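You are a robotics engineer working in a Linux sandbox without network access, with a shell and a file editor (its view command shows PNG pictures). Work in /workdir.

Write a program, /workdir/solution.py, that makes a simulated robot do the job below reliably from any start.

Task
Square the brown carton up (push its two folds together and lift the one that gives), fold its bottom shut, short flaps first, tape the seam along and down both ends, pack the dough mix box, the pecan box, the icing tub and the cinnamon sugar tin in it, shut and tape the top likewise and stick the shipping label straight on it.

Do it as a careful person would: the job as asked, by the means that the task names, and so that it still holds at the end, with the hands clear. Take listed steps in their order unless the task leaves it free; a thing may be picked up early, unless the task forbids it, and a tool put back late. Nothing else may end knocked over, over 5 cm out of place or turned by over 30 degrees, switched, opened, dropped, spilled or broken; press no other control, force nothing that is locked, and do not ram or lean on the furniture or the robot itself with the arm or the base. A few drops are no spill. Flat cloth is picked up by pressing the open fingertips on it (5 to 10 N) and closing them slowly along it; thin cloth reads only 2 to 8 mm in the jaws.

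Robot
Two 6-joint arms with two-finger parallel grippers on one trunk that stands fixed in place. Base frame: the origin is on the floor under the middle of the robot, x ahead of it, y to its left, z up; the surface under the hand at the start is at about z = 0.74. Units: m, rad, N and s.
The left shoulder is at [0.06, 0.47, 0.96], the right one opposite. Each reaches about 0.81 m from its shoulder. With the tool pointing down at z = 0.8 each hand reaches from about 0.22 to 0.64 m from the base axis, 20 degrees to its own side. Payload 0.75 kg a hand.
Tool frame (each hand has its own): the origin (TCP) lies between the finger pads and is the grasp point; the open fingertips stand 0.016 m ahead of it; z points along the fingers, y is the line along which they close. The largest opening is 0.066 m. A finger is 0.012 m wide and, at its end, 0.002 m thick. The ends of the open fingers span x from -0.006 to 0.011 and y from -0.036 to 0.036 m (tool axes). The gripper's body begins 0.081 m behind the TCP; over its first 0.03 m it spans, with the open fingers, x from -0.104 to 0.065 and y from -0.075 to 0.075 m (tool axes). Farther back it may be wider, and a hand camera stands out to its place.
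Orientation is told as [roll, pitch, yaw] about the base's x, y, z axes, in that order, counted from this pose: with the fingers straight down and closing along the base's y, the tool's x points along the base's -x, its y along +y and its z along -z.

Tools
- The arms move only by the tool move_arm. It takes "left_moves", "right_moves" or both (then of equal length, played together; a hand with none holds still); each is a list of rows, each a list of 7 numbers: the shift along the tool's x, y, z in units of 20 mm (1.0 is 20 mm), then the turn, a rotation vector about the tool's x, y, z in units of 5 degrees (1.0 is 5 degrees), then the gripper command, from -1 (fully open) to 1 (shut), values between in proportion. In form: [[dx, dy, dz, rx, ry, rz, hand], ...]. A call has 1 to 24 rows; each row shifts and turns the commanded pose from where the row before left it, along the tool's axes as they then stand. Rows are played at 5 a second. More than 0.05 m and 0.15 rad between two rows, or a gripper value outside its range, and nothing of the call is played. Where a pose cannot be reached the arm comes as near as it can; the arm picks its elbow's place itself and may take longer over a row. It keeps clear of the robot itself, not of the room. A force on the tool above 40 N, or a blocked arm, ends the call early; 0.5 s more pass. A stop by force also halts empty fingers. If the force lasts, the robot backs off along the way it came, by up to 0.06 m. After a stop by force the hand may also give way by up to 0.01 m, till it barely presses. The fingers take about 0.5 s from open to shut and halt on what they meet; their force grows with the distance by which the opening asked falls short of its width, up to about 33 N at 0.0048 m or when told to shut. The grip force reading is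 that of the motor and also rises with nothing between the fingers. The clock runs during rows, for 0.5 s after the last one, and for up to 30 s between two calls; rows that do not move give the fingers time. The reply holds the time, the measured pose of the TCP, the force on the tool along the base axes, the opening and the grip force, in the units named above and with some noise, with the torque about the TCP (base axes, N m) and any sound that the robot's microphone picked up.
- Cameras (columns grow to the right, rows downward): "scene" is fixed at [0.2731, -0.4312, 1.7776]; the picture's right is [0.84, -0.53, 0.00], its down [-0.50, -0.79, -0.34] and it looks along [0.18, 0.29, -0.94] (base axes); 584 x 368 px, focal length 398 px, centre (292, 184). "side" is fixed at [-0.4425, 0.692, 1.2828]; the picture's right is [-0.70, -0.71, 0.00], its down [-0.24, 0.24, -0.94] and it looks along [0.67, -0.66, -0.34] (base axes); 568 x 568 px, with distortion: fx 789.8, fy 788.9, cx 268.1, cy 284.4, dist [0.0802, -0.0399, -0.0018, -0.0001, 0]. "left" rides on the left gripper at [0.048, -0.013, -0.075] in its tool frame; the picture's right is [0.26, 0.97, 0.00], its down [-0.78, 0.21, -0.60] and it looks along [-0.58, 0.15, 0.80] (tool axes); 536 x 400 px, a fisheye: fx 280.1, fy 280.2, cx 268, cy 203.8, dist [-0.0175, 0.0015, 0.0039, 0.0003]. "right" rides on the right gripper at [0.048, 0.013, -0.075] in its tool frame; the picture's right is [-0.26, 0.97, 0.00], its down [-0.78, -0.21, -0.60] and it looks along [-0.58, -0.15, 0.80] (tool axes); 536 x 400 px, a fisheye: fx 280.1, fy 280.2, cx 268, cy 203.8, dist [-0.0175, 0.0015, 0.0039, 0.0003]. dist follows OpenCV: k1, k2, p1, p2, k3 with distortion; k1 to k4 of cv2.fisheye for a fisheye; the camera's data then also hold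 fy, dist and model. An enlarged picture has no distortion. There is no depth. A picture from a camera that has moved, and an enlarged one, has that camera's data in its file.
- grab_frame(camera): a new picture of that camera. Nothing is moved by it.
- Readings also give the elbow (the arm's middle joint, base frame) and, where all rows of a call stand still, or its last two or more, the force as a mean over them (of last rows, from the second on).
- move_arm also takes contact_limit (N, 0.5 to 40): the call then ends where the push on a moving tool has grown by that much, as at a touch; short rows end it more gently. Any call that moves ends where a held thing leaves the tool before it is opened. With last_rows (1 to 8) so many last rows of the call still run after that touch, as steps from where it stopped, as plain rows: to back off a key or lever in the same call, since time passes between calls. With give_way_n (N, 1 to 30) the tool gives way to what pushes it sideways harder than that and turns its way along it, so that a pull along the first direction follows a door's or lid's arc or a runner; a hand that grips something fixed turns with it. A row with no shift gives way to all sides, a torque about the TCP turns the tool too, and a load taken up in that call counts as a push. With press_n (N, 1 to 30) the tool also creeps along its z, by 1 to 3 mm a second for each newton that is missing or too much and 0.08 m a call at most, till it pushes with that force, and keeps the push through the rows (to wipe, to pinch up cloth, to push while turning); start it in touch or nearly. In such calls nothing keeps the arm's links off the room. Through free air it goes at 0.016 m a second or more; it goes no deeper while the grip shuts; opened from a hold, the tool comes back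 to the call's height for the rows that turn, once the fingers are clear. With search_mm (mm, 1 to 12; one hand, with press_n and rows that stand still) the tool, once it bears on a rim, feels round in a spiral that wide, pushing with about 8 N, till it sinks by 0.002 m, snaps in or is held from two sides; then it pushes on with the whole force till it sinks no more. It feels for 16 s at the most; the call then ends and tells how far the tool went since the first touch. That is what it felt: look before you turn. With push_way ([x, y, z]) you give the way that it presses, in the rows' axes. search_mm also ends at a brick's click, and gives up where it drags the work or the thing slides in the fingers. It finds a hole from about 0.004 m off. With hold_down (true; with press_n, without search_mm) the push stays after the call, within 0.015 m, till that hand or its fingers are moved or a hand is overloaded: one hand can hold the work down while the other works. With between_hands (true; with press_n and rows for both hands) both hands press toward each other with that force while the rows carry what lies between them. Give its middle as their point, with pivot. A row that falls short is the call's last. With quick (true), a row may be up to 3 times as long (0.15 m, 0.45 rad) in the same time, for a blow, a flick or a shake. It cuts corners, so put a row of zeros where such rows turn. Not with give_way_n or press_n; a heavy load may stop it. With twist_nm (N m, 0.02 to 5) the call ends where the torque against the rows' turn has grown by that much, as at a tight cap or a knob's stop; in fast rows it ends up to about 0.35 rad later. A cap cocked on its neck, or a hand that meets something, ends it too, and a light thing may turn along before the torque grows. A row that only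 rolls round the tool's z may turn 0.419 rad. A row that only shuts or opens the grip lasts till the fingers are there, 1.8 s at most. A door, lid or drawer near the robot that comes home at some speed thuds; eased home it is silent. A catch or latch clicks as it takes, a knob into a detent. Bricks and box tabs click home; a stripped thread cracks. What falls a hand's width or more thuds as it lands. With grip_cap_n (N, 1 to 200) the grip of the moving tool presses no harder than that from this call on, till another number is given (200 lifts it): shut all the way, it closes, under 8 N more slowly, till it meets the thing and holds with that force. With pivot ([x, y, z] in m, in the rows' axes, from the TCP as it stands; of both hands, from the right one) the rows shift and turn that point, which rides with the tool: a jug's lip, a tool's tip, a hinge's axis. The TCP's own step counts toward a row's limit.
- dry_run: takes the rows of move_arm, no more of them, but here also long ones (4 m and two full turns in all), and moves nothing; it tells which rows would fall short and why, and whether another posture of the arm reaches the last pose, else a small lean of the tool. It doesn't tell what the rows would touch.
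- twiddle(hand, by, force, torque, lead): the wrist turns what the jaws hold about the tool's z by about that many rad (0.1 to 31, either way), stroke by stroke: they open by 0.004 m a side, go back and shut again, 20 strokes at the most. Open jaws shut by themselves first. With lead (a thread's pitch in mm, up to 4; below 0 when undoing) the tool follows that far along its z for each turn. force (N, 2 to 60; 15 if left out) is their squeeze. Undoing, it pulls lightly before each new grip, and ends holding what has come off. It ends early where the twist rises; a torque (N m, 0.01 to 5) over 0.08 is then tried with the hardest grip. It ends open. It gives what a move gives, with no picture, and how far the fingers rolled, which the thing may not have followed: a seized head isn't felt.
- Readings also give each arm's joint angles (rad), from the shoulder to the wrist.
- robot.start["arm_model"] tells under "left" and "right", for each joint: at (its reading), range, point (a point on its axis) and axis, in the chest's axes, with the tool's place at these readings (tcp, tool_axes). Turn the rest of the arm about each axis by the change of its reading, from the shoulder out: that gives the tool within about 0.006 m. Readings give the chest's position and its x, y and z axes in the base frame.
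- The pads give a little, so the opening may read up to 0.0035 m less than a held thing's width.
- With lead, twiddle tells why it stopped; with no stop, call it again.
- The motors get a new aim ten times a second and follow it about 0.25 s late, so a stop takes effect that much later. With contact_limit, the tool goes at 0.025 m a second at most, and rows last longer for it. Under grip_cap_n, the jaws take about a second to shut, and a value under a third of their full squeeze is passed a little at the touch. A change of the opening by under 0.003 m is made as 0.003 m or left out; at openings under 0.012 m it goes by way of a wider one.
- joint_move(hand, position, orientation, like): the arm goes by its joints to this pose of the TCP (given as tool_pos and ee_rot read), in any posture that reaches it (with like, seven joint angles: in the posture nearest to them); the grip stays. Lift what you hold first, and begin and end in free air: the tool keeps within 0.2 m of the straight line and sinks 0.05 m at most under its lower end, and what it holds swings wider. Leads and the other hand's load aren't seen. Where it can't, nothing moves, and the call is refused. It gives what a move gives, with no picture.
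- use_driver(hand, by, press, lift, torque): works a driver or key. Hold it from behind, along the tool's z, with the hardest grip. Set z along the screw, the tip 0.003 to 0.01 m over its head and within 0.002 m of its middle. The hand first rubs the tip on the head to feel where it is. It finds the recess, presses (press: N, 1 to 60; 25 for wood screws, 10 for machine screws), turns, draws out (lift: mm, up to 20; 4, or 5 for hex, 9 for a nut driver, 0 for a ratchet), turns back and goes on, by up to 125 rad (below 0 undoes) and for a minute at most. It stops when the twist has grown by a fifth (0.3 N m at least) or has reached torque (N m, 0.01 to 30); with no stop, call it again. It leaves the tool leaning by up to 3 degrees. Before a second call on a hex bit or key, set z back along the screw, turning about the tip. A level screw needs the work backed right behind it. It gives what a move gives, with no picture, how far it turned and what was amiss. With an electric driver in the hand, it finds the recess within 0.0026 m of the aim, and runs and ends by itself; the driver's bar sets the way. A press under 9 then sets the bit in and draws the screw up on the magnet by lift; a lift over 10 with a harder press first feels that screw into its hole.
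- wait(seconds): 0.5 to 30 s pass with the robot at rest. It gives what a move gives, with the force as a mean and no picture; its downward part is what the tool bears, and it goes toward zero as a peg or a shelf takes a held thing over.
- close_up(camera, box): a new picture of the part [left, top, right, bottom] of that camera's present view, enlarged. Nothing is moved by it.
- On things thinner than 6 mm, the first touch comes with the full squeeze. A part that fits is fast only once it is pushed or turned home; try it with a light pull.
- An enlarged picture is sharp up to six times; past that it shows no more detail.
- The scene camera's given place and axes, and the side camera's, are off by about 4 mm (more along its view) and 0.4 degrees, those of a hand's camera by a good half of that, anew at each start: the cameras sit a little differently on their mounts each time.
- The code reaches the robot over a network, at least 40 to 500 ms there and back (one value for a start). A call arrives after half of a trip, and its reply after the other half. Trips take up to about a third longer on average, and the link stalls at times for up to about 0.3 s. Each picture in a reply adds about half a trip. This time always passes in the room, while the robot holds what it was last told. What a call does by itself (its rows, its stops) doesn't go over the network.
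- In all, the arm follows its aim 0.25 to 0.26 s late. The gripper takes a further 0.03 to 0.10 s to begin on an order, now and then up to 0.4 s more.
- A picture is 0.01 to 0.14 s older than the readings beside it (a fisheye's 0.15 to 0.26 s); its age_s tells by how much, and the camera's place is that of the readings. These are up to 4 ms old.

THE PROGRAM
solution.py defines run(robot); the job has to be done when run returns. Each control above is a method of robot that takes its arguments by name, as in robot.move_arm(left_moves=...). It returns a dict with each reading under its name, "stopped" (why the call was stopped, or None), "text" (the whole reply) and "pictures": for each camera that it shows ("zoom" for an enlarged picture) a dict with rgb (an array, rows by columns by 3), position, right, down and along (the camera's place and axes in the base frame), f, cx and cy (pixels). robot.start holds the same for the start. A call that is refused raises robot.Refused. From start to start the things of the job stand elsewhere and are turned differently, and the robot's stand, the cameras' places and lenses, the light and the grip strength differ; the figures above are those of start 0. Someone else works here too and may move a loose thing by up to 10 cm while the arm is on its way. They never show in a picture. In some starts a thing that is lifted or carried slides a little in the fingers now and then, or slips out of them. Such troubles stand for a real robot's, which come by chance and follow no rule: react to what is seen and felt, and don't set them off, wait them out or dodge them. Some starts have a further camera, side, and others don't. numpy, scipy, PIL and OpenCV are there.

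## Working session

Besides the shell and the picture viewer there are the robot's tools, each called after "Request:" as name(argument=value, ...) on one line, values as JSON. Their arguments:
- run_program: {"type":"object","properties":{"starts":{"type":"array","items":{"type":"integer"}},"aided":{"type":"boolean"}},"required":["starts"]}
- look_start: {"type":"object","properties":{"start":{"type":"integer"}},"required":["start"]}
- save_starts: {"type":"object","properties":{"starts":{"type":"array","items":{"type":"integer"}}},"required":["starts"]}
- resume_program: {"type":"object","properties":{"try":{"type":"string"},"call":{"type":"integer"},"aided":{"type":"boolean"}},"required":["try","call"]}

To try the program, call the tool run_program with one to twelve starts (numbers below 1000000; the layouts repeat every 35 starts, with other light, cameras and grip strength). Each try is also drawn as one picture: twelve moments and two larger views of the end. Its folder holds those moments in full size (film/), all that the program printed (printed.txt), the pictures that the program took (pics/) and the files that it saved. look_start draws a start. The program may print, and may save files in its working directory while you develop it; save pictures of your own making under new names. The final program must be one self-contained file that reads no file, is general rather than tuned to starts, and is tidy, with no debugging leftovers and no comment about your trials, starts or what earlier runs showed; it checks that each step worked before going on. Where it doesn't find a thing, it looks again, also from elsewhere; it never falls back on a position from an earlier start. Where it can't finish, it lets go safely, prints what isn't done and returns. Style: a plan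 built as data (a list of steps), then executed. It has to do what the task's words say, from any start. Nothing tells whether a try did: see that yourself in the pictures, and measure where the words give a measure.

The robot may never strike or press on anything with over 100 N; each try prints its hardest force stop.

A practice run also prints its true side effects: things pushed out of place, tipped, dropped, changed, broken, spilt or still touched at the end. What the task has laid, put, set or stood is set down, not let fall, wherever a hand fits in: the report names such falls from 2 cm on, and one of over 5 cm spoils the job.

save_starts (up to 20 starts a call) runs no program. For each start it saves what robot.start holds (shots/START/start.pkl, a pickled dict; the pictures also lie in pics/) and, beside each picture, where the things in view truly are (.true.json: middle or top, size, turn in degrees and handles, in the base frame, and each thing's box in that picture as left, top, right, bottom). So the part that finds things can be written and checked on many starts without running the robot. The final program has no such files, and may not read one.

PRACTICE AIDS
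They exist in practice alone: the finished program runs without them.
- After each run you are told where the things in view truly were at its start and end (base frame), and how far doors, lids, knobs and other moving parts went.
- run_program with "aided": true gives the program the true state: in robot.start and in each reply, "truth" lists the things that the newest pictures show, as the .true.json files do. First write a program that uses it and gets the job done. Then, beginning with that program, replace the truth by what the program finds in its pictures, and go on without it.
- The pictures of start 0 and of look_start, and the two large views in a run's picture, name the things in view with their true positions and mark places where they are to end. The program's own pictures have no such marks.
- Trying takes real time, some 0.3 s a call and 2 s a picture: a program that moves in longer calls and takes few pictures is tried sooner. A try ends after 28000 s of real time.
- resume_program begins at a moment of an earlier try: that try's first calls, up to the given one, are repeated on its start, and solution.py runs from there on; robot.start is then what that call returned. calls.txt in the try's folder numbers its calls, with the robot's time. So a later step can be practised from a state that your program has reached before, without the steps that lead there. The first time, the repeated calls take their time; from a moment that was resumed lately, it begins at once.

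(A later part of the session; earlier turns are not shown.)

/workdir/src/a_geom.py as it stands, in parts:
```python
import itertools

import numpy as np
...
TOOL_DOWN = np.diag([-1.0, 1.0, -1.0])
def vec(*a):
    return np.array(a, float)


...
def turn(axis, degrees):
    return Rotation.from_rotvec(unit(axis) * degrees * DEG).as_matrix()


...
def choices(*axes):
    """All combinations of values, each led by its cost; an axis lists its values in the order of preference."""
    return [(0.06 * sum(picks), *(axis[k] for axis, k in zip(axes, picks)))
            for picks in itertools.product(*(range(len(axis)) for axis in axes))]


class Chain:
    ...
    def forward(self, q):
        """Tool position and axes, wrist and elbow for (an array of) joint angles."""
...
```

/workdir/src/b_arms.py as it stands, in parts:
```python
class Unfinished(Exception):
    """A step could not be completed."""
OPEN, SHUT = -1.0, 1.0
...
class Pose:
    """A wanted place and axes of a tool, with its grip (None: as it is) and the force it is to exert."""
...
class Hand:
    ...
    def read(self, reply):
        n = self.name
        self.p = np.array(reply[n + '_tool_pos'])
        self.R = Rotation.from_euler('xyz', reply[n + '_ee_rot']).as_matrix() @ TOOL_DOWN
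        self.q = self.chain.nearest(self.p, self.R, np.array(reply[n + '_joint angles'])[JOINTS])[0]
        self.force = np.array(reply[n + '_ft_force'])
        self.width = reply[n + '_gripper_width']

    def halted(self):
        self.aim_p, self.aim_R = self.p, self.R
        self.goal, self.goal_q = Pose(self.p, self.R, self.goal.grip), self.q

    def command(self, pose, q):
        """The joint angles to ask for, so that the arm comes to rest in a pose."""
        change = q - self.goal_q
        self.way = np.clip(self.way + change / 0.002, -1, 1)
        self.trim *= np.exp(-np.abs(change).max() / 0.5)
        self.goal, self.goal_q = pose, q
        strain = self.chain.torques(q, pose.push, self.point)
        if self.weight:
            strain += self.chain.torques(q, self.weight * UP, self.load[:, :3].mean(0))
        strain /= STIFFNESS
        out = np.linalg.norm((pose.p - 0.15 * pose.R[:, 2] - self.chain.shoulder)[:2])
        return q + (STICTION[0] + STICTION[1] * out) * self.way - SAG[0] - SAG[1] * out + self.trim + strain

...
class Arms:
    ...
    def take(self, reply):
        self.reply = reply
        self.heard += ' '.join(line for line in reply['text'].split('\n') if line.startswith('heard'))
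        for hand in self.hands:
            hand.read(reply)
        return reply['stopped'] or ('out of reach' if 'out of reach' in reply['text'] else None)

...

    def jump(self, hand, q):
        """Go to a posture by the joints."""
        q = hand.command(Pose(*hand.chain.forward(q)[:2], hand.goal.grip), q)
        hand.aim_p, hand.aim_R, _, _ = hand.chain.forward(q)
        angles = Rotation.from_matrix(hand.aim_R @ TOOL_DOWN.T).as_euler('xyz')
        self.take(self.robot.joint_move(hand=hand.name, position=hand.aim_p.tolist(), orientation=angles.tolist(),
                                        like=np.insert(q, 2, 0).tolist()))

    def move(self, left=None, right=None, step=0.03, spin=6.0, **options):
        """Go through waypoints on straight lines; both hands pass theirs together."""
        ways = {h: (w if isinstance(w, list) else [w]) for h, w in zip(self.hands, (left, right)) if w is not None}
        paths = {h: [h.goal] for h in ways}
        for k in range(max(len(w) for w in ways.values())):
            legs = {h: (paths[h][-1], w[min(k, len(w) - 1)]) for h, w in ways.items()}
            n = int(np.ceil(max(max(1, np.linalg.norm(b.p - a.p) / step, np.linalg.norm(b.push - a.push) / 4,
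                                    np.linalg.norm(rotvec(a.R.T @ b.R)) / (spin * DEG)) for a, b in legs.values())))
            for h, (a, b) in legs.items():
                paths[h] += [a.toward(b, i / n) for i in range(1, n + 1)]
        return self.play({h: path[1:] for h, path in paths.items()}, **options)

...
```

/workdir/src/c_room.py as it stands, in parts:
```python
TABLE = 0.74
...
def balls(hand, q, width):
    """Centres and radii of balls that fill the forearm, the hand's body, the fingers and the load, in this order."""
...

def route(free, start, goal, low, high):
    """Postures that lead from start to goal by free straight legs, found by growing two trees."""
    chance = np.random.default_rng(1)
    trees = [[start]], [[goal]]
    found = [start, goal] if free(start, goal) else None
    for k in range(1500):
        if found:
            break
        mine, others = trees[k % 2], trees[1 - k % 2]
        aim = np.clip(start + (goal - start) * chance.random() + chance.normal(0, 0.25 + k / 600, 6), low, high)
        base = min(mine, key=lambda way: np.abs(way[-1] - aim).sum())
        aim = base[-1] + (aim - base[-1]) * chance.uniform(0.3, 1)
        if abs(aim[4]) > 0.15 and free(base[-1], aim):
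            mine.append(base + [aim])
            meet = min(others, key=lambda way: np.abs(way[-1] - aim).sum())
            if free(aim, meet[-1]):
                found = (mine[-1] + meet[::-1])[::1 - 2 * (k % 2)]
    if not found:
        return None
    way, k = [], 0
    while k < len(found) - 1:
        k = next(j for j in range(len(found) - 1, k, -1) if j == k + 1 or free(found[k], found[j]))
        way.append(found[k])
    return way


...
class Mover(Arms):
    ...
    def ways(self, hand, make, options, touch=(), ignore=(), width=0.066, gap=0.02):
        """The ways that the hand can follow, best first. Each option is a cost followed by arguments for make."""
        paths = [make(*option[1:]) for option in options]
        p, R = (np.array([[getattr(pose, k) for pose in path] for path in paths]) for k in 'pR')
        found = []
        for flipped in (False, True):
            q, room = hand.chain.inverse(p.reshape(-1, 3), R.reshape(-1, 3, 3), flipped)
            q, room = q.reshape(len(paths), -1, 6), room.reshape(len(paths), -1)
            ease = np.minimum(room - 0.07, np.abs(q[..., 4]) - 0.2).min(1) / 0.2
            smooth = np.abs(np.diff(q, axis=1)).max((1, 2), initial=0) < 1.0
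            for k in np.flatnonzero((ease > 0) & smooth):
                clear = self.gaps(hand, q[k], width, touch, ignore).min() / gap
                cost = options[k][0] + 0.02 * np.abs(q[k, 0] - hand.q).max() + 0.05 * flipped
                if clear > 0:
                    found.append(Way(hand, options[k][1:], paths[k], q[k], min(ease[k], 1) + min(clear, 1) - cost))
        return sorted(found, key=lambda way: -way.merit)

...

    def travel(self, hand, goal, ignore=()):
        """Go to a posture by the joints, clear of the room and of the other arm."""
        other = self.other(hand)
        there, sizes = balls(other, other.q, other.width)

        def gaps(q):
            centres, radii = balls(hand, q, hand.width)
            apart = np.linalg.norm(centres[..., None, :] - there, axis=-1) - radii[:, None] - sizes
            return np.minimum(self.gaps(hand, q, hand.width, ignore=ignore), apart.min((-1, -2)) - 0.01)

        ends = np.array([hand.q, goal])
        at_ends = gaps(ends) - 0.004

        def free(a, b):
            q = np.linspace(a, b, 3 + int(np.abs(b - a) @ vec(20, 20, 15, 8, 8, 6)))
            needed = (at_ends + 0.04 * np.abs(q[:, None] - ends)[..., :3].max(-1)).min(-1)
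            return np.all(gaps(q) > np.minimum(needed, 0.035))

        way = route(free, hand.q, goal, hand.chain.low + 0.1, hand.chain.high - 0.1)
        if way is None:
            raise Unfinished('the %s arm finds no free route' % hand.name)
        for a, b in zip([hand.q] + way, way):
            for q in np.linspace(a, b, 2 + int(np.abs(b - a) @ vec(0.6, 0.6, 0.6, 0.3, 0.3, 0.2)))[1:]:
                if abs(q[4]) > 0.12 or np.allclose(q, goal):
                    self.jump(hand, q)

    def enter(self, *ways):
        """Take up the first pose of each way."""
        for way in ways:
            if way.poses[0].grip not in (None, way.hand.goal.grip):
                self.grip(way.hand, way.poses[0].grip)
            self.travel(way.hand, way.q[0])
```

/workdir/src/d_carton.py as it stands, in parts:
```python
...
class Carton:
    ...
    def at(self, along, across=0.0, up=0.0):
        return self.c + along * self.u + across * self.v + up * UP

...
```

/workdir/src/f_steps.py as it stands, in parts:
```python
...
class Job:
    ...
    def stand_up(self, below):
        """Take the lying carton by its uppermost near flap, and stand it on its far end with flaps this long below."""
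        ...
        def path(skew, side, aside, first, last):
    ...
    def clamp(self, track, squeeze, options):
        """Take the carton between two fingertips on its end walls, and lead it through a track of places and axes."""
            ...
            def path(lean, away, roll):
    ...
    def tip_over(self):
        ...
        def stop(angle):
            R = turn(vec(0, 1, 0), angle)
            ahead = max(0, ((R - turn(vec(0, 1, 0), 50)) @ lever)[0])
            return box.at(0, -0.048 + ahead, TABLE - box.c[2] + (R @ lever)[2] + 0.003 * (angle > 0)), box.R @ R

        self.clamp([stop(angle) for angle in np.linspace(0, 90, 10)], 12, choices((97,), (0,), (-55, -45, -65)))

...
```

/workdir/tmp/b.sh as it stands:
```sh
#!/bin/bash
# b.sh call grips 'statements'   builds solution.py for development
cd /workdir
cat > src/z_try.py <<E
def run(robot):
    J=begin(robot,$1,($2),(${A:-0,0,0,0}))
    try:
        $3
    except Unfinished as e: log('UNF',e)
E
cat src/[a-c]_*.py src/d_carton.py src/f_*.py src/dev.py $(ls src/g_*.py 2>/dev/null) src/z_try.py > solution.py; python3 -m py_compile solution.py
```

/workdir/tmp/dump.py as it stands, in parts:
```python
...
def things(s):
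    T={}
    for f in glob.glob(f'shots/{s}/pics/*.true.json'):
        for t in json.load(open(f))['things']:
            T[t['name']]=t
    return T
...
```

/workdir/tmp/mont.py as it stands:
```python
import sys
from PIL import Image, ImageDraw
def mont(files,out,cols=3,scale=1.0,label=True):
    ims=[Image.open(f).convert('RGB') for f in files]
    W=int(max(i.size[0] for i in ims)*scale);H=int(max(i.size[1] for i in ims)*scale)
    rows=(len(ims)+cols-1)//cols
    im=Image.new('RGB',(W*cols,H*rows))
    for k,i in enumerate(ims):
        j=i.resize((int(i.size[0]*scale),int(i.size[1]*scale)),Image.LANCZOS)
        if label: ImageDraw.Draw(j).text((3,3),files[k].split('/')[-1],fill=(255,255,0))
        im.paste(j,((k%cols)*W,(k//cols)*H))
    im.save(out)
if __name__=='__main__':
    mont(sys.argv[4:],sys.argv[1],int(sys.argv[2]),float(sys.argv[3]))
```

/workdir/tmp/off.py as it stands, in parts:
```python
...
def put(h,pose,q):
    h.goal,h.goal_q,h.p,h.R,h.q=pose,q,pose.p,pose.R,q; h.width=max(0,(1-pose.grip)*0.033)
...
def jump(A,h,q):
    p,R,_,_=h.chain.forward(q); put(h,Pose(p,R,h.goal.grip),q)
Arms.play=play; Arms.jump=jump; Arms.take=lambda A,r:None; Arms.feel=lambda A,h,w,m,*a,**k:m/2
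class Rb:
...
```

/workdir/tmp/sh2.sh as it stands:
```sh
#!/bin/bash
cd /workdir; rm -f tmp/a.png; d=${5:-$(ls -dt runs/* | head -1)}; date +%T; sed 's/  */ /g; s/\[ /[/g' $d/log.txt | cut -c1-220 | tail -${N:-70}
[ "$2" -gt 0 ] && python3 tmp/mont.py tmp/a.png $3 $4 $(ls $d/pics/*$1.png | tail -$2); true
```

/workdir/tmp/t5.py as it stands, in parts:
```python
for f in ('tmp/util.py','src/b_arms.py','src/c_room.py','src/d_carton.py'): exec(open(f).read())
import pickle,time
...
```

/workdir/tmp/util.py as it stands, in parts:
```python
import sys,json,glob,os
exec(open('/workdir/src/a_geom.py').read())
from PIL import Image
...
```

Request:
resume_program(try="077_start24", call=301, aided=true)

```text
start 24: the program ran to its end; ended at 383 s after 9 calls; force stops 0; side effects: none; picture: runs/084_start24/film.png
truly, at the start (base frame, m): brown carton middle [0.382, -0.01, 0.742], turned -92.0 degrees; dough mix box middle [0.395, 0.377, 0.779], turned -72.0 degrees; brown carton inside top [0.332, -0.008, 0.828], turned -92.0 degrees; pecan box middle [0.33, 0.262, 0.771], turned -72.0 degrees; icing tub middle [0.302, 0.378, 0.774], turned -75.0 degrees; cinnamon sugar tin middle [0.424, 0.265, 0.78], turned -75.0 degrees; shipping label middle [0.524, 0.175, 0.815], turned -99.0 degrees; brown carton left wall middle [0.383, 0.026, 0.749], turned to 2.0 degrees (shut 90.0, open 0.0); brown carton left bottom flap middle [0.288, 0.029, 0.749], turned to 0.0 degrees (shut 90.0, open 0.0); brown carton front bottom flap middle [0.283, -0.006, 0.742], turned to 0.0 degrees (shut 90.0, open 0.0); packing board middle [0.361, 0.323, 0.742], turned -75.0 degrees; brown carton back wall middle [0.375, -0.179, 0.752], turned to 178.0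 degrees (shut 90.0, open 0.0); brown carton back bottom flap middle [0.277, -0.176, 0.752], turned to 0.0 degrees (shut 90.0, open 0.0); brown carton left top flap middle [0.478, 0.022, 0.749], turned to 0.0 degrees (shut 90.0, open 0.0); brown carton front top flap middle [0.481, -0.013, 0.742], turned to 0.0 degrees (shut 90.0, open 0.0); brown carton back top flap middle [0.474, -0.183, 0.752], turned to 0.0 degrees (shut 90.0, open 0.0)
truly, at the end (base frame, m): brown carton middle [0.324, -0.199, 0.881], turned -85.0 degrees; dough mix box middle [0.395, 0.377, 0.779], turned -72.0 degrees; brown carton inside top [0.411, -0.19, 0.931], turned -85.0 degrees; pecan box middle [0.33, 0.262, 0.771], turned -72.0 degrees; icing tub middle [0.302, 0.378, 0.774], turned -75.0 degrees; cinnamon sugar tin middle [0.424, 0.265, 0.78], turned -75.0 degrees; shipping label middle [0.524, 0.175, 0.815], turned -99.0 degrees; packing board middle [0.361, 0.323, 0.742], turned -75.0 degrees; brown carton right wall middle [0.422, -0.308, 0.881], turned to 92.1 degrees (shut 90.0, open 0.0); brown carton right bottom flap middle [0.416, -0.266, 0.933], turned to 89.8 degrees (shut 90.0, open 0.0); red tape gun middle [0.472, -0.496, 0.769], turned -16.0 degrees; brown carton right top flap middle [0.422, -0.309, 0.787], turned to 0.0 degrees (shut 90.0, open 0.0); brown carton front bottom flap middle [0.367, -0.195, 0.937], turned to 90.1 degrees (shut 90.0, open 0.0); brown carton back bottom flap middle [0.453, -0.18, 0.937], turned to 90.1 degrees (shut 90.0, open 0.0)
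truly, parts that move: brown carton left wall turns from 90 (shut) to 0 (open) degrees: 2 at the start, 2 to 92.1 on the way, 92.1 at the end; brown carton left bottom flap turns from 90 (shut) to 0 (open) degrees: 0 at the start, 0 to 89.8 on the way, 89.8 at the end; brown carton front bottom flap turns from 90 (shut) to 0 (open) degrees: 0 at the start, 0 to 90.1 on the way, 90.1 at the end; brown carton back wall turns from 90 (shut) to 0 (open) degrees: 178 at the start, 87.9 to 178 on the way, 87.9 at the end; brown carton back bottom flap turns from 90 (shut) to 0 (open) degrees: 0 at the start, 0 to 90.1 on the way, 90.1 at the end; brown carton left top flap turns from 90 (shut) to 0 (open) degrees: 0 at the start, 0 to 0 on the way, -0 at the end; brown carton front top flap turns from 90 (shut) to 0 (open) degrees: 0 at the start, 0 to 0.6 on the way, 0.6 at the end; brown carton back top flap turns from 90 (shut) to 0 (open) degrees: 0 at the start, 0 to 0 on the way, 0 at the end
```

```bash
cd /workdir; N=70 tmp/sh2.sh zoom 10 5 0.42
```

```text
17:28:21
 box [0.41 -0.1878 0.937 ] 6 [90, 89.8, 90.1, 90.1] top 0.937
 (97, 0, -65) fl1 room -0.05@0 q5 100@12 jump 0.23 gap 74@12 [] q[-16 31 114 -112 -108 -34]
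 (97, 0, -55) fl1 room -0.06@0 q5 99@12 jump 0.23 gap 67@12 [] q[-16 32 115 -112 -108 -24]
 (97, 0, -45) fl1 room -0.06@0 q5 98@12 jump 0.23 gap 62@13 [] q[-17 32 115 -111 -109 -15]
 (97, 0, -45) fl0 room -0.03@5 q5 98@12 jump 6.08 gap 62@13 [] q[-9 31 120 77 104 -177]
UNF the right hand has no free way within its reach
```

View /workdir/tmp/a.png

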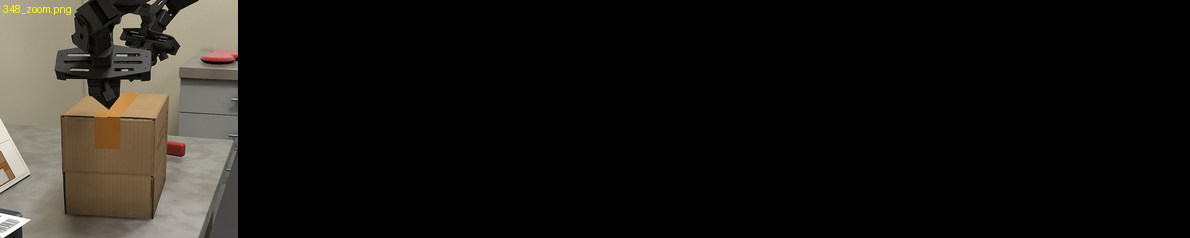

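```bash
cd /workdir; python3 - <<'E'
s=open('src/f_steps.py').read()
s=s.replace("""            return box.at(0, -0.048 + ahead, TABLE - box.c[2] + (R @ lever)[2] + 0.003 * (angle > 0)), box.R @ R

        self.clamp([stop(angle) for angle in np.linspace(0, 90, 10)], 12, choices((97,), (0,), (-55, -45, -65)))""",
"""            middle = box.at(0, -0.048 + ahead, TABLE - box.c[2] + (R @ lever)[2] + 0.003 * (angle > 0))
            return middle, box.R @ turn(vec(0, 1, 0), angle / 2)

        self.clamp([stop(angle) for angle in np.linspace(0, 90, 10)], 12, choices((97,), (0, -10, 10), (-30, -20, -10)))""")
open('src/f_steps.py','w').write(s)
E
A=90,90,90,90 tmp/b.sh 301 'SHUT,SHUT' 'J.box=Carton((0.41,-0.19,0.937),6,(90,)*4); J.tip_over(); J.stand_up(0)'; C='[(0.41,-0.19,5),(0.38,-0.25,0),(0.45,-0.25,10),(0.45,-0.2,20),(0.38,-0.2,-10),(0.38,-0.22,10)]' W=250 python3 tmp/off.py 'J.tip_over(); BOX=(BOX[0]+0.055,BOX[1],0,BOX[3]-8); J.stand_up(0)' '(90,90,90,90)' '(0.937,)'
```

```text
(0.46499999999999997, -0.19, 0, -3) clamp (97,10,-30)1.8,(97,10,-10)1.4 T1 (15,1,-0.01,25,91)2.0 | apart 242 clamp 0.2s
(0.435, -0.25, 0, -8) clamp (97,10,-10)1.3,(97,10,-10)0.7 T1 (15,1,-0.01,25,91)2.0 | apart 242 clamp 0.2s
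(0.505, -0.25, 0, 2) clamp (97,10,-10)1.2,(97,-10,-10)1.5 T1 (5,1,-0.01,35,91)1.8 | apart 242 clamp 0.2s
(0.505, -0.2, 0, 12) clamp (97,0,-30)1.9,(97,-10,-10)1.1 T1 (-10,1,-0.01,25,91)1.8 | apart 243 clamp 0.2s
(0.435, -0.2, 0, -18) clamp (97,10,-10)1.1,(97,0,-30)0.9 T1 (15,1,-0.01,25,91)2.0 | apart 243 clamp 0.2s
(0.435, -0.22, 0, 2) clamp (97,0,-30)1.8,(97,10,-10)1.1 T1 (15,1,-0.01,35,91)1.9 | apart 243 clamp 0.2s
```

Request:
resume_program(try="077_start24", call=301, aided=true)

```text
start 24: the program crashed; ended at 386 s after 12 calls; force stops 0; side effects: none; picture: runs/085_start24/film.png
truly, at the start (base frame, m): brown carton middle [0.382, -0.01, 0.742], turned -92.0 degrees; dough mix box middle [0.395, 0.377, 0.779], turned -72.0 degrees; brown carton inside top [0.332, -0.008, 0.828], turned -92.0 degrees; pecan box middle [0.33, 0.262, 0.771], turned -72.0 degrees; icing tub middle [0.302, 0.378, 0.774], turned -75.0 degrees; cinnamon sugar tin middle [0.424, 0.265, 0.78], turned -75.0 degrees; shipping label middle [0.524, 0.175, 0.815], turned -99.0 degrees; brown carton left wall middle [0.383, 0.026, 0.749], turned to 2.0 degrees (shut 90.0, open 0.0); brown carton left bottom flap middle [0.288, 0.029, 0.749], turned to 0.0 degrees (shut 90.0, open 0.0); brown carton front bottom flap middle [0.283, -0.006, 0.742], turned to 0.0 degrees (shut 90.0, open 0.0); packing board middle [0.361, 0.323, 0.742], turned -75.0 degrees; brown carton back wall middle [0.375, -0.179, 0.752], turned to 178.0 degrees (shut 90.0, open 0.0); brown carton back bottom flap middle [0.277, -0.176, 0.752], turned to 0.0 degrees (shut 90.0, open 0.0); brown carton left top flap middle [0.478, 0.022, 0.749], turned to 0.0 degrees (shut 90.0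, open 0.0); brown carton front top flap middle [0.481, -0.013, 0.742], turned to 0.0 degrees (shut 90.0, open 0.0); brown carton back top flap middle [0.474, -0.183, 0.752], turned to 0.0 degrees (shut 90.0, open 0.0)
truly, at the end (base frame, m): brown carton middle [0.324, -0.199, 0.881], turned -85.0 degrees; dough mix box middle [0.395, 0.377, 0.779], turned -72.0 degrees; brown carton inside top [0.411, -0.19, 0.931], turned -85.0 degrees; pecan box middle [0.33, 0.262, 0.771], turned -72.0 degrees; icing tub middle [0.302, 0.378, 0.774], turned -75.0 degrees; cinnamon sugar tin middle [0.424, 0.265, 0.78], turned -75.0 degrees; shipping label middle [0.524, 0.175, 0.815], turned -99.0 degrees; brown carton left wall middle [0.399, -0.066, 0.881], turned to 92.1 degrees (shut 90.0, open 0.0); brown carton left bottom flap middle [0.404, -0.109, 0.933], turned to 89.8 degrees (shut 90.0, open 0.0); label feeder middle [0.549, 0.171, 0.777], turned -99.0 degrees; brown carton left top flap middle [0.399, -0.066, 0.787], turned to -0.0 degrees (shut 90.0, open 0.0); brown carton back bottom flap middle [0.453, -0.18, 0.937], turned to 90.1 degrees (shut 90.0, open 0.0); brown carton back wall middle [0.496, -0.176, 0.881], turned to 87.9 degrees (shut 90.0, open 0.0); brown carton front bottom flap middle [0.367, -0.195, 0.937], turned to 90.1 degrees (shut 90.0, open 0.0); packing board middle [0.361, 0.323, 0.742], turned -75.0 degrees; brown carton back top flap middle [0.495, -0.176, 0.783], turned to 1.4 degrees (shut 90.0, open 0.0)
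truly, parts that move: brown carton left wall turns from 90 (shut) to 0 (open) degrees: 2 at the start, 2 to 92.1 on the way, 92.1 at the end; brown carton left bottom flap turns from 90 (shut) to 0 (open) degrees: 0 at the start, 0 to 89.8 on the way, 89.8 at the end; brown carton front bottom flap turns from 90 (shut) to 0 (open) degrees: 0 at the start, 0 to 90.1 on the way, 90.1 at the end; brown carton back wall turns from 90 (shut) to 0 (open) degrees: 178 at the start, 87.9 to 178 on the way, 87.9 at the end; brown carton back bottom flap turns from 90 (shut) to 0 (open) degrees: 0 at the start, 0 to 90.1 on the way, 90.1 at the end; brown carton left top flap turns from 90 (shut) to 0 (open) degrees: 0 at the start, 0 to 0 on the way, -0 at the end; brown carton front top flap turns from 90 (shut) to 0 (open) degrees: 0 at the start, 0 to 0.6 on the way, 0.6 at the end; brown carton back top flap turns from 90 (shut) to 0 (open) degrees: 0 at the start, 0 to 1.4 on the way, 1.4 at the end
Traceback (most recent call last):
  File "solution.py", line 1015, in run
    J.box=Carton((0.41,-0.19,0.937),6,(90,)*4); J.tip_over(); J.stand_up(0)
                                                ~~~~~~~~~~^^
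  File "solution.py", line 666, in tip_over
    self.clamp([stop(angle) for angle in np.linspace(0, 90, 10)], 12, choices((97,), (0, -10, 10), (-30, -20, -10)))
    ~~~~~~~~~~^^^^^^^^^^^^^^^^^^^^^^^^^^^^^^^^^^^^^^^^^^^^^^^^^^^^^^^^^^^^^^^^^^^^^^^^^^^^^^^^^^^^^^^^^^^^^^^^^^^^^^
  File "solution.py", line 634, in clamp
    arms.enter(*ways)
    ~~~~~~~~~~^^^^^^^
  File "solution.py", line 486, in enter
    self.travel(way.hand, way.q[0])
    ~~~~~~~~~~~^^^^^^^^^^^^^^^^^^^^
  File "solution.py", line 479, in travel
    self.jump(hand, q)
    ~~~~~~~~~^^^^^^^^^
  File "solution.py", line 296, in jump
    self.take(self.robot.joint_move(hand=hand.name, position=hand.aim_p.tolist(), orientation=angles.tolist(),
              ~~~~~~~~~~~~~~~~~~~~~^^^^^^^^^^^^^^^^^^^^^^^^^^^^^^^^^^^^^^^^^^^^^^^^^^^^^^^^^^^^^^^^^^^^^^^^^^^
  File "solution.py", line 949, in f
    def f(**k): CALLS[0]+=1; return getattr(s.r,n)(**k)
                                    ~~~~~~~~~~~~~~^^^^^
Refused: it found no way there; nothing moved
```

```bash
cd /workdir; N=70 tmp/sh2.sh zoom 10 5 0.42
```

```text
17:29:36
 box [0.41 -0.1878 0.937 ] 6 [90, 89.8, 90.1, 90.1] top 0.937
clamp l (97, 10, -30) m1.78 q[49 36 114 -30 -75 -15] | r (97, 10, -10) m1.34 q[-15 34 110 66 112 -157]
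```

View /workdir/tmp/a.png

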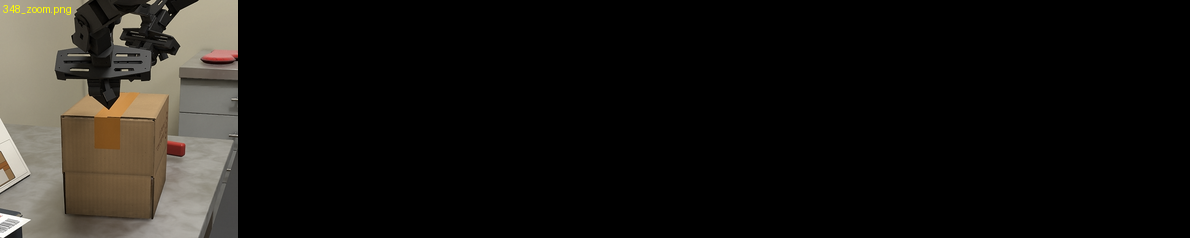

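```bash
cd /workdir; python3 - <<'E'
s=open('src/b_arms.py').read()
a=s.index("    def jump(self, hand, q):"); b=s.index("    def move(self, left=None")
s=s[:a]+'''    def jump(self, hand, q):
        """Go to a posture by the joints. Tells whether the robot found a way."""
        before = copy.copy(hand)
        q = hand.command(Pose(*hand.chain.forward(q)[:2], hand.goal.grip), q)
        hand.aim_p, hand.aim_R, _, _ = hand.chain.forward(q)
        angles = Rotation.from_matrix(hand.aim_R @ TOOL_DOWN.T).as_euler('xyz')
        try:
            stopped = self.take(self.robot.joint_move(hand=hand.name, position=hand.aim_p.tolist(),
                                                      orientation=angles.tolist(), like=np.insert(q, 2, 0).tolist()))
        except self.robot.Refused:
            vars(hand).update(vars(before))
            return False
        if stopped:
            for each in self.hands:
                each.halted()
            raise Unfinished('the %s arm was stopped on its way: %s' % (hand.name, stopped))
        return True

'''+s[b:]
s=s.replace("        self.trim *= np.exp(-np.abs(change).max() / 0.5)","        self.trim = self.trim * np.exp(-np.abs(change).max() / 0.5)")
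open('src/b_arms.py','w').write(s)
s=open('src/a_geom.py').read(); s=s.replace("import itertools\n","import copy\nimport itertools\n"); open('src/a_geom.py','w').write(s)
s=open('src/c_room.py').read()
s=s.replace("def route(free, start, goal, low, high):","def route(free, start, goal, low, high, detour):").replace("default_rng(1)","default_rng(detour)").replace("[start, goal] if free(start, goal) else None","[start, goal] if not detour and free(start, goal) else None")
s=s.replace("if j == k + 1 or free(found[k], found[j]))","if j == k + 1 or not detour and free(found[k], found[j]))")
s=s.replace("0.05 * flipped","0.3 * flipped")
a=s.index("    def travel(self"); b=s.index("    def enter(self")
s=s[:a]+'''    def legs(self, hand, goal, ignore, detour):
        """Postures that lead to a goal, clear of the room and of the other arm."""
        other = self.other(hand)
        there, sizes = balls(other, other.q, other.width)

        def gaps(q):
            centres, radii = balls(hand, q, hand.width)
            apart = np.linalg.norm(centres[..., None, :] - there, axis=-1) - radii[:, None] - sizes
            return np.minimum(self.gaps(hand, q, hand.width, ignore=ignore), apart.min((-1, -2)) - 0.01)

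        ends = np.array([hand.q, goal])
        at_ends = gaps(ends) - 0.004

        def free(a, b):
            q = np.linspace(a, b, 3 + int(np.abs(b - a) @ vec(20, 20, 15, 8, 8, 6)))
            needed = (at_ends + 0.04 * np.abs(q[:, None] - ends)[..., :3].max(-1)).min(-1)
            return np.all(gaps(q) > np.minimum(needed, 0.035))

        way = route(free, hand.q, goal, hand.chain.low + 0.1, hand.chain.high - 0.1, detour)
        if way is None:
            raise Unfinished('the %s arm finds no free route' % hand.name)
        strides = (1 + detour) * vec(0.6, 0.6, 0.6, 0.3, 0.3, 0.2)
        stops = [q for a, b in zip([hand.q] + way, way) for q in np.linspace(a, b, 2 + int(np.abs(b - a) @ strides))[1:]]
        return [q for q in stops[:-1] if abs(q[4]) > 0.12] + stops[-1:]

    def travel(self, hand, goal, ignore=()):
        """Go to a posture by the joints; where the robot refuses a leg, take another route."""
        for detour in range(5):
            if all(self.jump(hand, q) for q in self.legs(hand, goal, ignore, detour)):
                return
        raise Unfinished('the %s arm refuses every route' % hand.name)

'''+s[b:]
open('src/c_room.py','w').write(s)
s=open('tmp/off.py').read(); s=s.replace("put(h,Pose(p,R,h.goal.grip),q)\n","put(h,Pose(p,R,h.goal.grip),q); return True\n"); open('tmp/off.py','w').write(s)
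E
A=90,90,90,90 tmp/b.sh 301 'SHUT,SHUT' 'J.box=Carton((0.41,-0.19,0.937),6,(90,)*4); J.tip_over(); J.stand_up(0)'; C='[(0.41,-0.19,5)]' W=250 python3 tmp/off.py 'J.tip_over(); BOX=(BOX[0]+0.055,BOX[1],0,BOX[3]-8); J.stand_up(0)' '(90,90,90,90)' '(0.937,)'
```

```text
(0.46499999999999997, -0.19, 0, -3) clamp (97,10,-30)1.5,(97,10,-10)1.4 T1 (15,1,-0.01,25,91)2.0 | apart 242 clamp 0.2s
```

Request:
resume_program(try="077_start24", call=301, aided=true)

```text
start 24: the program ran to its end; ended at 448 s after 60 calls; force stops 0; side effects: none; picture: runs/086_start24/film.png
truly, at the start (base frame, m): brown carton middle [0.382, -0.01, 0.742], turned -92.0 degrees; dough mix box middle [0.395, 0.377, 0.779], turned -72.0 degrees; brown carton inside top [0.332, -0.008, 0.828], turned -92.0 degrees; pecan box middle [0.33, 0.262, 0.771], turned -72.0 degrees; icing tub middle [0.302, 0.378, 0.774], turned -75.0 degrees; cinnamon sugar tin middle [0.424, 0.265, 0.78], turned -75.0 degrees; shipping label middle [0.524, 0.175, 0.815], turned -99.0 degrees; brown carton left wall middle [0.383, 0.026, 0.749], turned to 2.0 degrees (shut 90.0, open 0.0); brown carton left bottom flap middle [0.288, 0.029, 0.749], turned to 0.0 degrees (shut 90.0, open 0.0); brown carton front bottom flap middle [0.283, -0.006, 0.742], turned to 0.0 degrees (shut 90.0, open 0.0); packing board middle [0.361, 0.323, 0.742], turned -75.0 degrees; brown carton back wall middle [0.375, -0.179, 0.752], turned to 178.0 degrees (shut 90.0, open 0.0); brown carton back bottom flap middle [0.277, -0.176, 0.752], turned to 0.0 degrees (shut 90.0, open 0.0); brown carton left top flap middle [0.478, 0.022, 0.749], turned to 0.0 degrees (shut 90.0, open 0.0); brown carton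 front top flap middle [0.481, -0.013, 0.742], turned to 0.0 degrees (shut 90.0, open 0.0); brown carton back top flap middle [0.474, -0.183, 0.752], turned to 0.0 degrees (shut 90.0, open 0.0)
truly, at the end (base frame, m): brown carton middle [0.462, -0.122, 0.797], turned -41.0 degrees; dough mix box middle [0.395, 0.377, 0.779], turned -72.0 degrees; brown carton inside top [0.404, -0.187, 0.748], turned -41.0 degrees; pecan box middle [0.33, 0.262, 0.771], turned -72.0 degrees; icing tub middle [0.302, 0.378, 0.774], turned -75.0 degrees; cinnamon sugar tin middle [0.424, 0.265, 0.78], turned -75.0 degrees; shipping label middle [0.524, 0.175, 0.815], turned -99.0 degrees; brown carton front top flap middle [0.462, -0.121, 0.896], turned to -1.2 degrees (shut 90.0, open 0.0); brown carton back top flap middle [0.343, -0.247, 0.896], turned to 1.1 degrees (shut 90.0, open 0.0); brown carton left top flap middle [0.311, -0.105, 0.892], turned to 0.4 degrees (shut 90.0, open 0.0); brown carton right top flap middle [0.494, -0.265, 0.892], turned to 0.1 degrees (shut 90.0, open 0.0); brown carton back wall middle [0.342, -0.248, 0.798], turned to 87.9 degrees (shut 90.0, open 0.0); brown carton left wall middle [0.31, -0.105, 0.797], turned to 92.1 degrees (shut 90.0, open 0.0); brown carton right wall middle [0.494, -0.265, 0.797], turned to 92.1 degrees (shut 90.0, open 0.0); brown carton front bottom flap middle [0.433, -0.154, 0.742], turned to 90.0 degrees (shut 90.0, open 0.0); brown carton left bottom flap middle [0.342, -0.134, 0.746], turned to 89.7 degrees (shut 90.0, open 0.0)
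truly, parts that move: brown carton left wall turns from 90 (shut) to 0 (open) degrees: 2 at the start, 2 to 92.1 on the way, 92.1 at the end; brown carton left bottom flap turns from 90 (shut) to 0 (open) degrees: 0 at the start, 0 to 89.8 on the way, 89.7 at the end; brown carton front bottom flap turns from 90 (shut) to 0 (open) degrees: 0 at the start, 0 to 90.1 on the way, 90 at the end; brown carton back wall turns from 90 (shut) to 0 (open) degrees: 178 at the start, 87.9 to 178 on the way, 87.9 at the end; brown carton back bottom flap turns from 90 (shut) to 0 (open) degrees: 0 at the start, 0 to 90.1 on the way, 89.9 at the end; brown carton left top flap turns from 90 (shut) to 0 (open) degrees: 0 at the start, 0 to 0.4 on the way, 0.4 at the end; brown carton front top flap turns from 90 (shut) to 0 (open) degrees: 0 at the start, -14.9 to 0.9 on the way, -1.2 at the end; brown carton back top flap turns from 90 (shut) to 0 (open) degrees: 0 at the start, 0 to 1.4 on the way, 1.1 at the end
```

```bash
cd /workdir; N=70 tmp/sh2.sh zoom 10 5 0.42
```

```text
17:32:30
 box [0.41 -0.1878 0.937 ] 6 [90, 89.8, 90.1, 90.1] top 0.937
clamp l (97, 10, -30) m1.53 q[49 36 114 -30 -75 -15] | r (97, 10, -10) m1.34 q[-15 34 110 66 112 -157]
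touch #323 |l e[8 3 0] F[-2 15 4] w0 |r e[0 0 1] F[-2 -13 -2] w0 BOX312,-183,881/y-93/t90 Fb90 Kb90 lb90 lw92 rb90
k3 #325 |l e[10 5 -6] F[7 4 -11] w0 |r e[-3 3 -1] F[7 -14 -10] w0 BOX307,-175,893/y-96/t91
k5 #327 |l e[12 7 -4] F[9 2 -10] w0 |r e[-3 4 -1] F[9 -13 -9] w0 BOX303,-174,940/y-96/t111
k7 #329 |l e[14 8 -4] F[9 3 -10] w0 |r e[-4 6 2] F[3 -12 4] w0 BOX305,-173,952/y-96/t120
k9 #331 |l e[6 3 2] F[-6 18 7] w0 |r e[3 -3 7] F[-7 -13 10] w0 BOX380,-177,958/y-91/t141
k11 #333 |l e[3 3 -3] F[-10 21 5] w0 |r e[0 -3 -1] F[-12 -12 6] w0 BOX458,-173,928/y-90/t173
free #335 |l e[-1 0 -2] F[9 -8 -9] w0 |r e[-1 2 -2] F[5 0 -7] w0 BOX467,-170,915/y-91/t180
 lying [0.467, -0.17, 0.915] -91.0 180
T1 r (15, 1, -0.01, 25, 91) m1.96 q[77 -10 135 -84 53 34]
pinch #350 |r e[1 -1 4] F[-1 0 -6] w4 BOX473,-170,918/y-91/t177 Ft-15
carried #353 |r e[0 0 -1] F[-15 -12 -3] w2 BOX468,-130,810/y-41/t90
stood #361 |r e[-2 1 -1] F[14 10 3] w40 BOX462,-122,797/y-41/t90 Kb90
```

View /workdir/tmp/a.png

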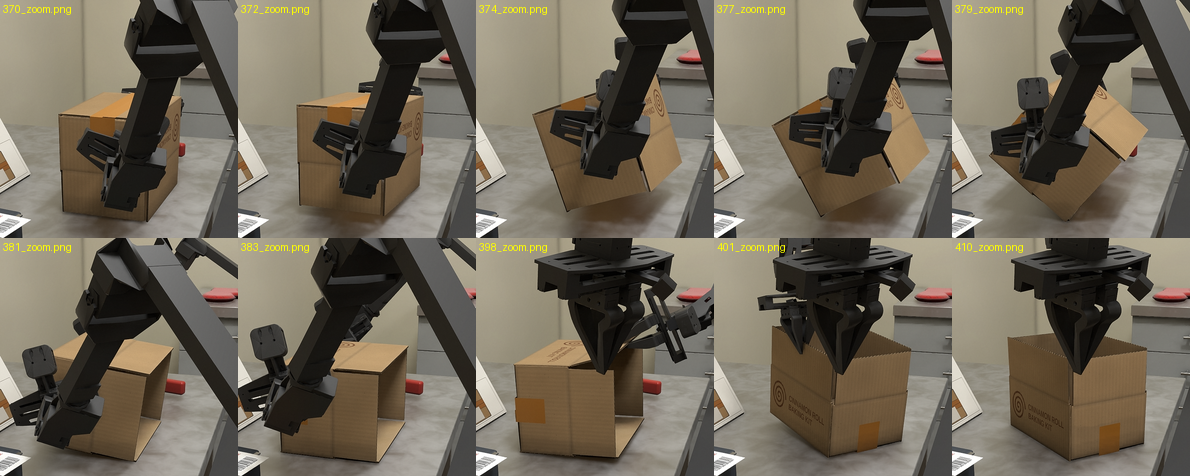

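```bash
cd /workdir; python3 - <<'E'
s=open('src/f_steps.py').read()
s=s.replace("box.R @ turn(vec(0, 1, 0), angle / 2)","box.R @ turn(vec(0, 1, 0), min(angle, 48))")
open('src/f_steps.py','w').write(s)
E
cat tmp/dump.py; python3 - <<'E'
import sys; sys.path.insert(0,'/workdir/tmp')
from dump import things
import numpy as np
for s in range(35):
    T=things(s); o='%2d'%s
    for n in ('brown carton','packing board','dough mix box','pecan box','icing tub','cinnamon sugar tin','label feeder'):
        t=T.get(n); o+=' | '+(('%d,%d'%(t['centre'][0]*100+.5,round(t['centre'][1]*100))+('/%d'%t['yaw'] if n[:3] in ('bro','pac','dou','pec','lab') else '')) if t else '-')
    print(o)
E
```

```text
import json,glob,pickle,sys
def things(s):
    T={}
    for f in glob.glob(f'shots/{s}/pics/*.true.json'):
        for t in json.load(open(f))['things']:
            T[t['name']]=t
    return T
if __name__=='__main__':
    for s in [1,2]:
        for k,t in things(s).items():
            t=dict(t); t.pop('box',None); print(t)
        print()
    for s in range(35):
        T=things(s)
        d=pickle.load(open(f'shots/{s}/start.pkl','rb'))
        o=f'{s} '
        for n in ['brown carton','tape gun','label feeder','packing board']:
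            if n in T: o+=f"{n[:6]} {T[n]['centre']} {T[n]['yaw']} | "
        print(o, T['brown carton']['size'] if 'brown carton' in T else None, list(d['pictures'].keys()))
 0 | 46,-24/-90 | 39,11/68 | 33,9/71 | 45,14/71 | 40,3 | 37,20 | 59,1/-90
 1 | 37,-14/-92 | - | 40,15/-90 | 30,6/-90 | 31,18 | 39,3 | -
 2 | 46,-18/-90 | 37,10/102 | 33,4/105 | 40,16/105 | 43,4 | 31,16 | 59,6/-90
 3 | 46,-8/-89 | 39,19/-90 | 44,23/-87 | 35,14/-87 | 35,26 | 44,11 | 58,19/-80
 4 | 44,-1/-91 | - | 46,28/-95 | 36,20/-95 | 38,31 | 45,16 | -
 5 | 50,-12/-102 | 38,18/-95 | 43,22/-92 | 33,14/-92 | 35,26 | 42,11 | 60,16/-115
 6 | 41,-4/-90 | 35,22/-90 | 40,27/-87 | 30,17/-87 | 31,29 | 40,15 | 54,21/-90
 7 | 52,-16/-101 | 37,15/79 | 32,11/82 | 43,19/82 | 40,7 | 34,23 | 58,18/-98
 8 | 47,-19/-104 | 36,17/-82 | 40,22/-79 | 33,11/-79 | 31,23 | 42,11 | 62,9/-56
 9 | 47,-15/-85 | 45,21/-81 | 49,26/-78 | 41,15/-78 | 40,27 | 51,15 | -
10 | - | 35,12/79 | 29,9/82 | 40,16/82 | 38,5 | 32,20 | -
11 | 41,-14/-90 | 38,10/-85 | 42,15/-82 | 33,5/-82 | 33,17 | 43,3 | 54,11/-90
12 | 45,-17/-105 | 35,10/-94 | 39,14/-91 | 30,6/-91 | 31,18 | 39,3 | 54,11/-75
13 | 44,-15/-77 | 44,22/2 | 39,26/5 | 49,18/5 | 37,17 | 51,27 | 63,12/-87
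14 | 38,-23/-73 | 38,12/-87 | 43,17/-84 | 34,7/-84 | 34,19 | 43,5 | 55,6/-97
15 | 41,-18/-90 | 35,8/-90 | 40,12/-87 | 30,2/-87 | 31,14 | 40,0 | -
16 | 43,-7/-81 | 41,29/80 | 35,26/83 | 46,33/83 | 44,21 | 37,37 | 63,17/-82
17 | 46,-8/-90 | 38,22/99 | 34,18/102 | 42,28/102 | 43,16 | 32,29 | 59,16/-90
18 | 45,-26/-95 | 39,9/-179 | 43,4/-176 | 34,13/-176 | 46,13 | 32,4 | -
19 | - | 41,16/92 | 37,12/95 | 46,21/95 | 46,9 | 36,23 | -
20 | 43,-18/-85 | 37,12/76 | 32,9/79 | 43,16/79 | 40,4 | 35,20 | 58,4/-99
21 | 37,-6/-79 | 35,25/113 | 33,19/116 | 37,32/116 | 42,21 | 28,30 | -
22 | 42,-21/-68 | 38,18/72 | 33,15/75 | 44,21/75 | 40,10 | 36,26 | -
23 | - | 35,20/112 | 32,15/115 | 37,27/115 | 41,16 | 28,25 | -
24 | 38,-1/-92 | 36,32/-75 | 40,38/-72 | 33,26/-72 | 30,38 | 42,26 | -
25 | 40,-15/-103 | 36,14/-84 | 40,19/-81 | 32,9/-81 | 31,20 | 42,8 | 54,10/-80
26 | 47,-11/-98 | 35,18/-81 | 39,23/-78 | 32,12/-78 | 30,24 | 41,12 | -
27 | 51,-4/-90 | 46,26/-93 | 50,30/-90 | 41,21/-90 | 42,33 | 50,18 | 64,21/-90
28 | 43,-17/-100 | 38,16/-104 | 44,19/-101 | 33,12/-101 | 36,24 | 41,8 | 56,12/-90
29 | 47,-18/-96 | 39,16/89 | 34,12/92 | 44,21/92 | 43,9 | 34,24 | 57,13/-65
30 | - | - | 53,15/-88 | 44,6/-88 | 44,18 | 53,3 | -
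31 | 50,-22/-68 | 41,14/106 | 37,9/109 | 44,21/109 | 47,9 | 34,20 | 61,2/-86
32 | 36,-20/-85 | 34,16/85 | 29,12/88 | 39,21/88 | 38,9 | 30,24 | -
33 | - | 40,20/10 | 35,24/13 | 46,16/13 | 34,14 | 46,26 | 59,11/-90
34 | 46,-22/-85 | 39,9/3 | 35,14/6 | 44,5/6 | 32,4 | 46,14 | 60,10/-114
```

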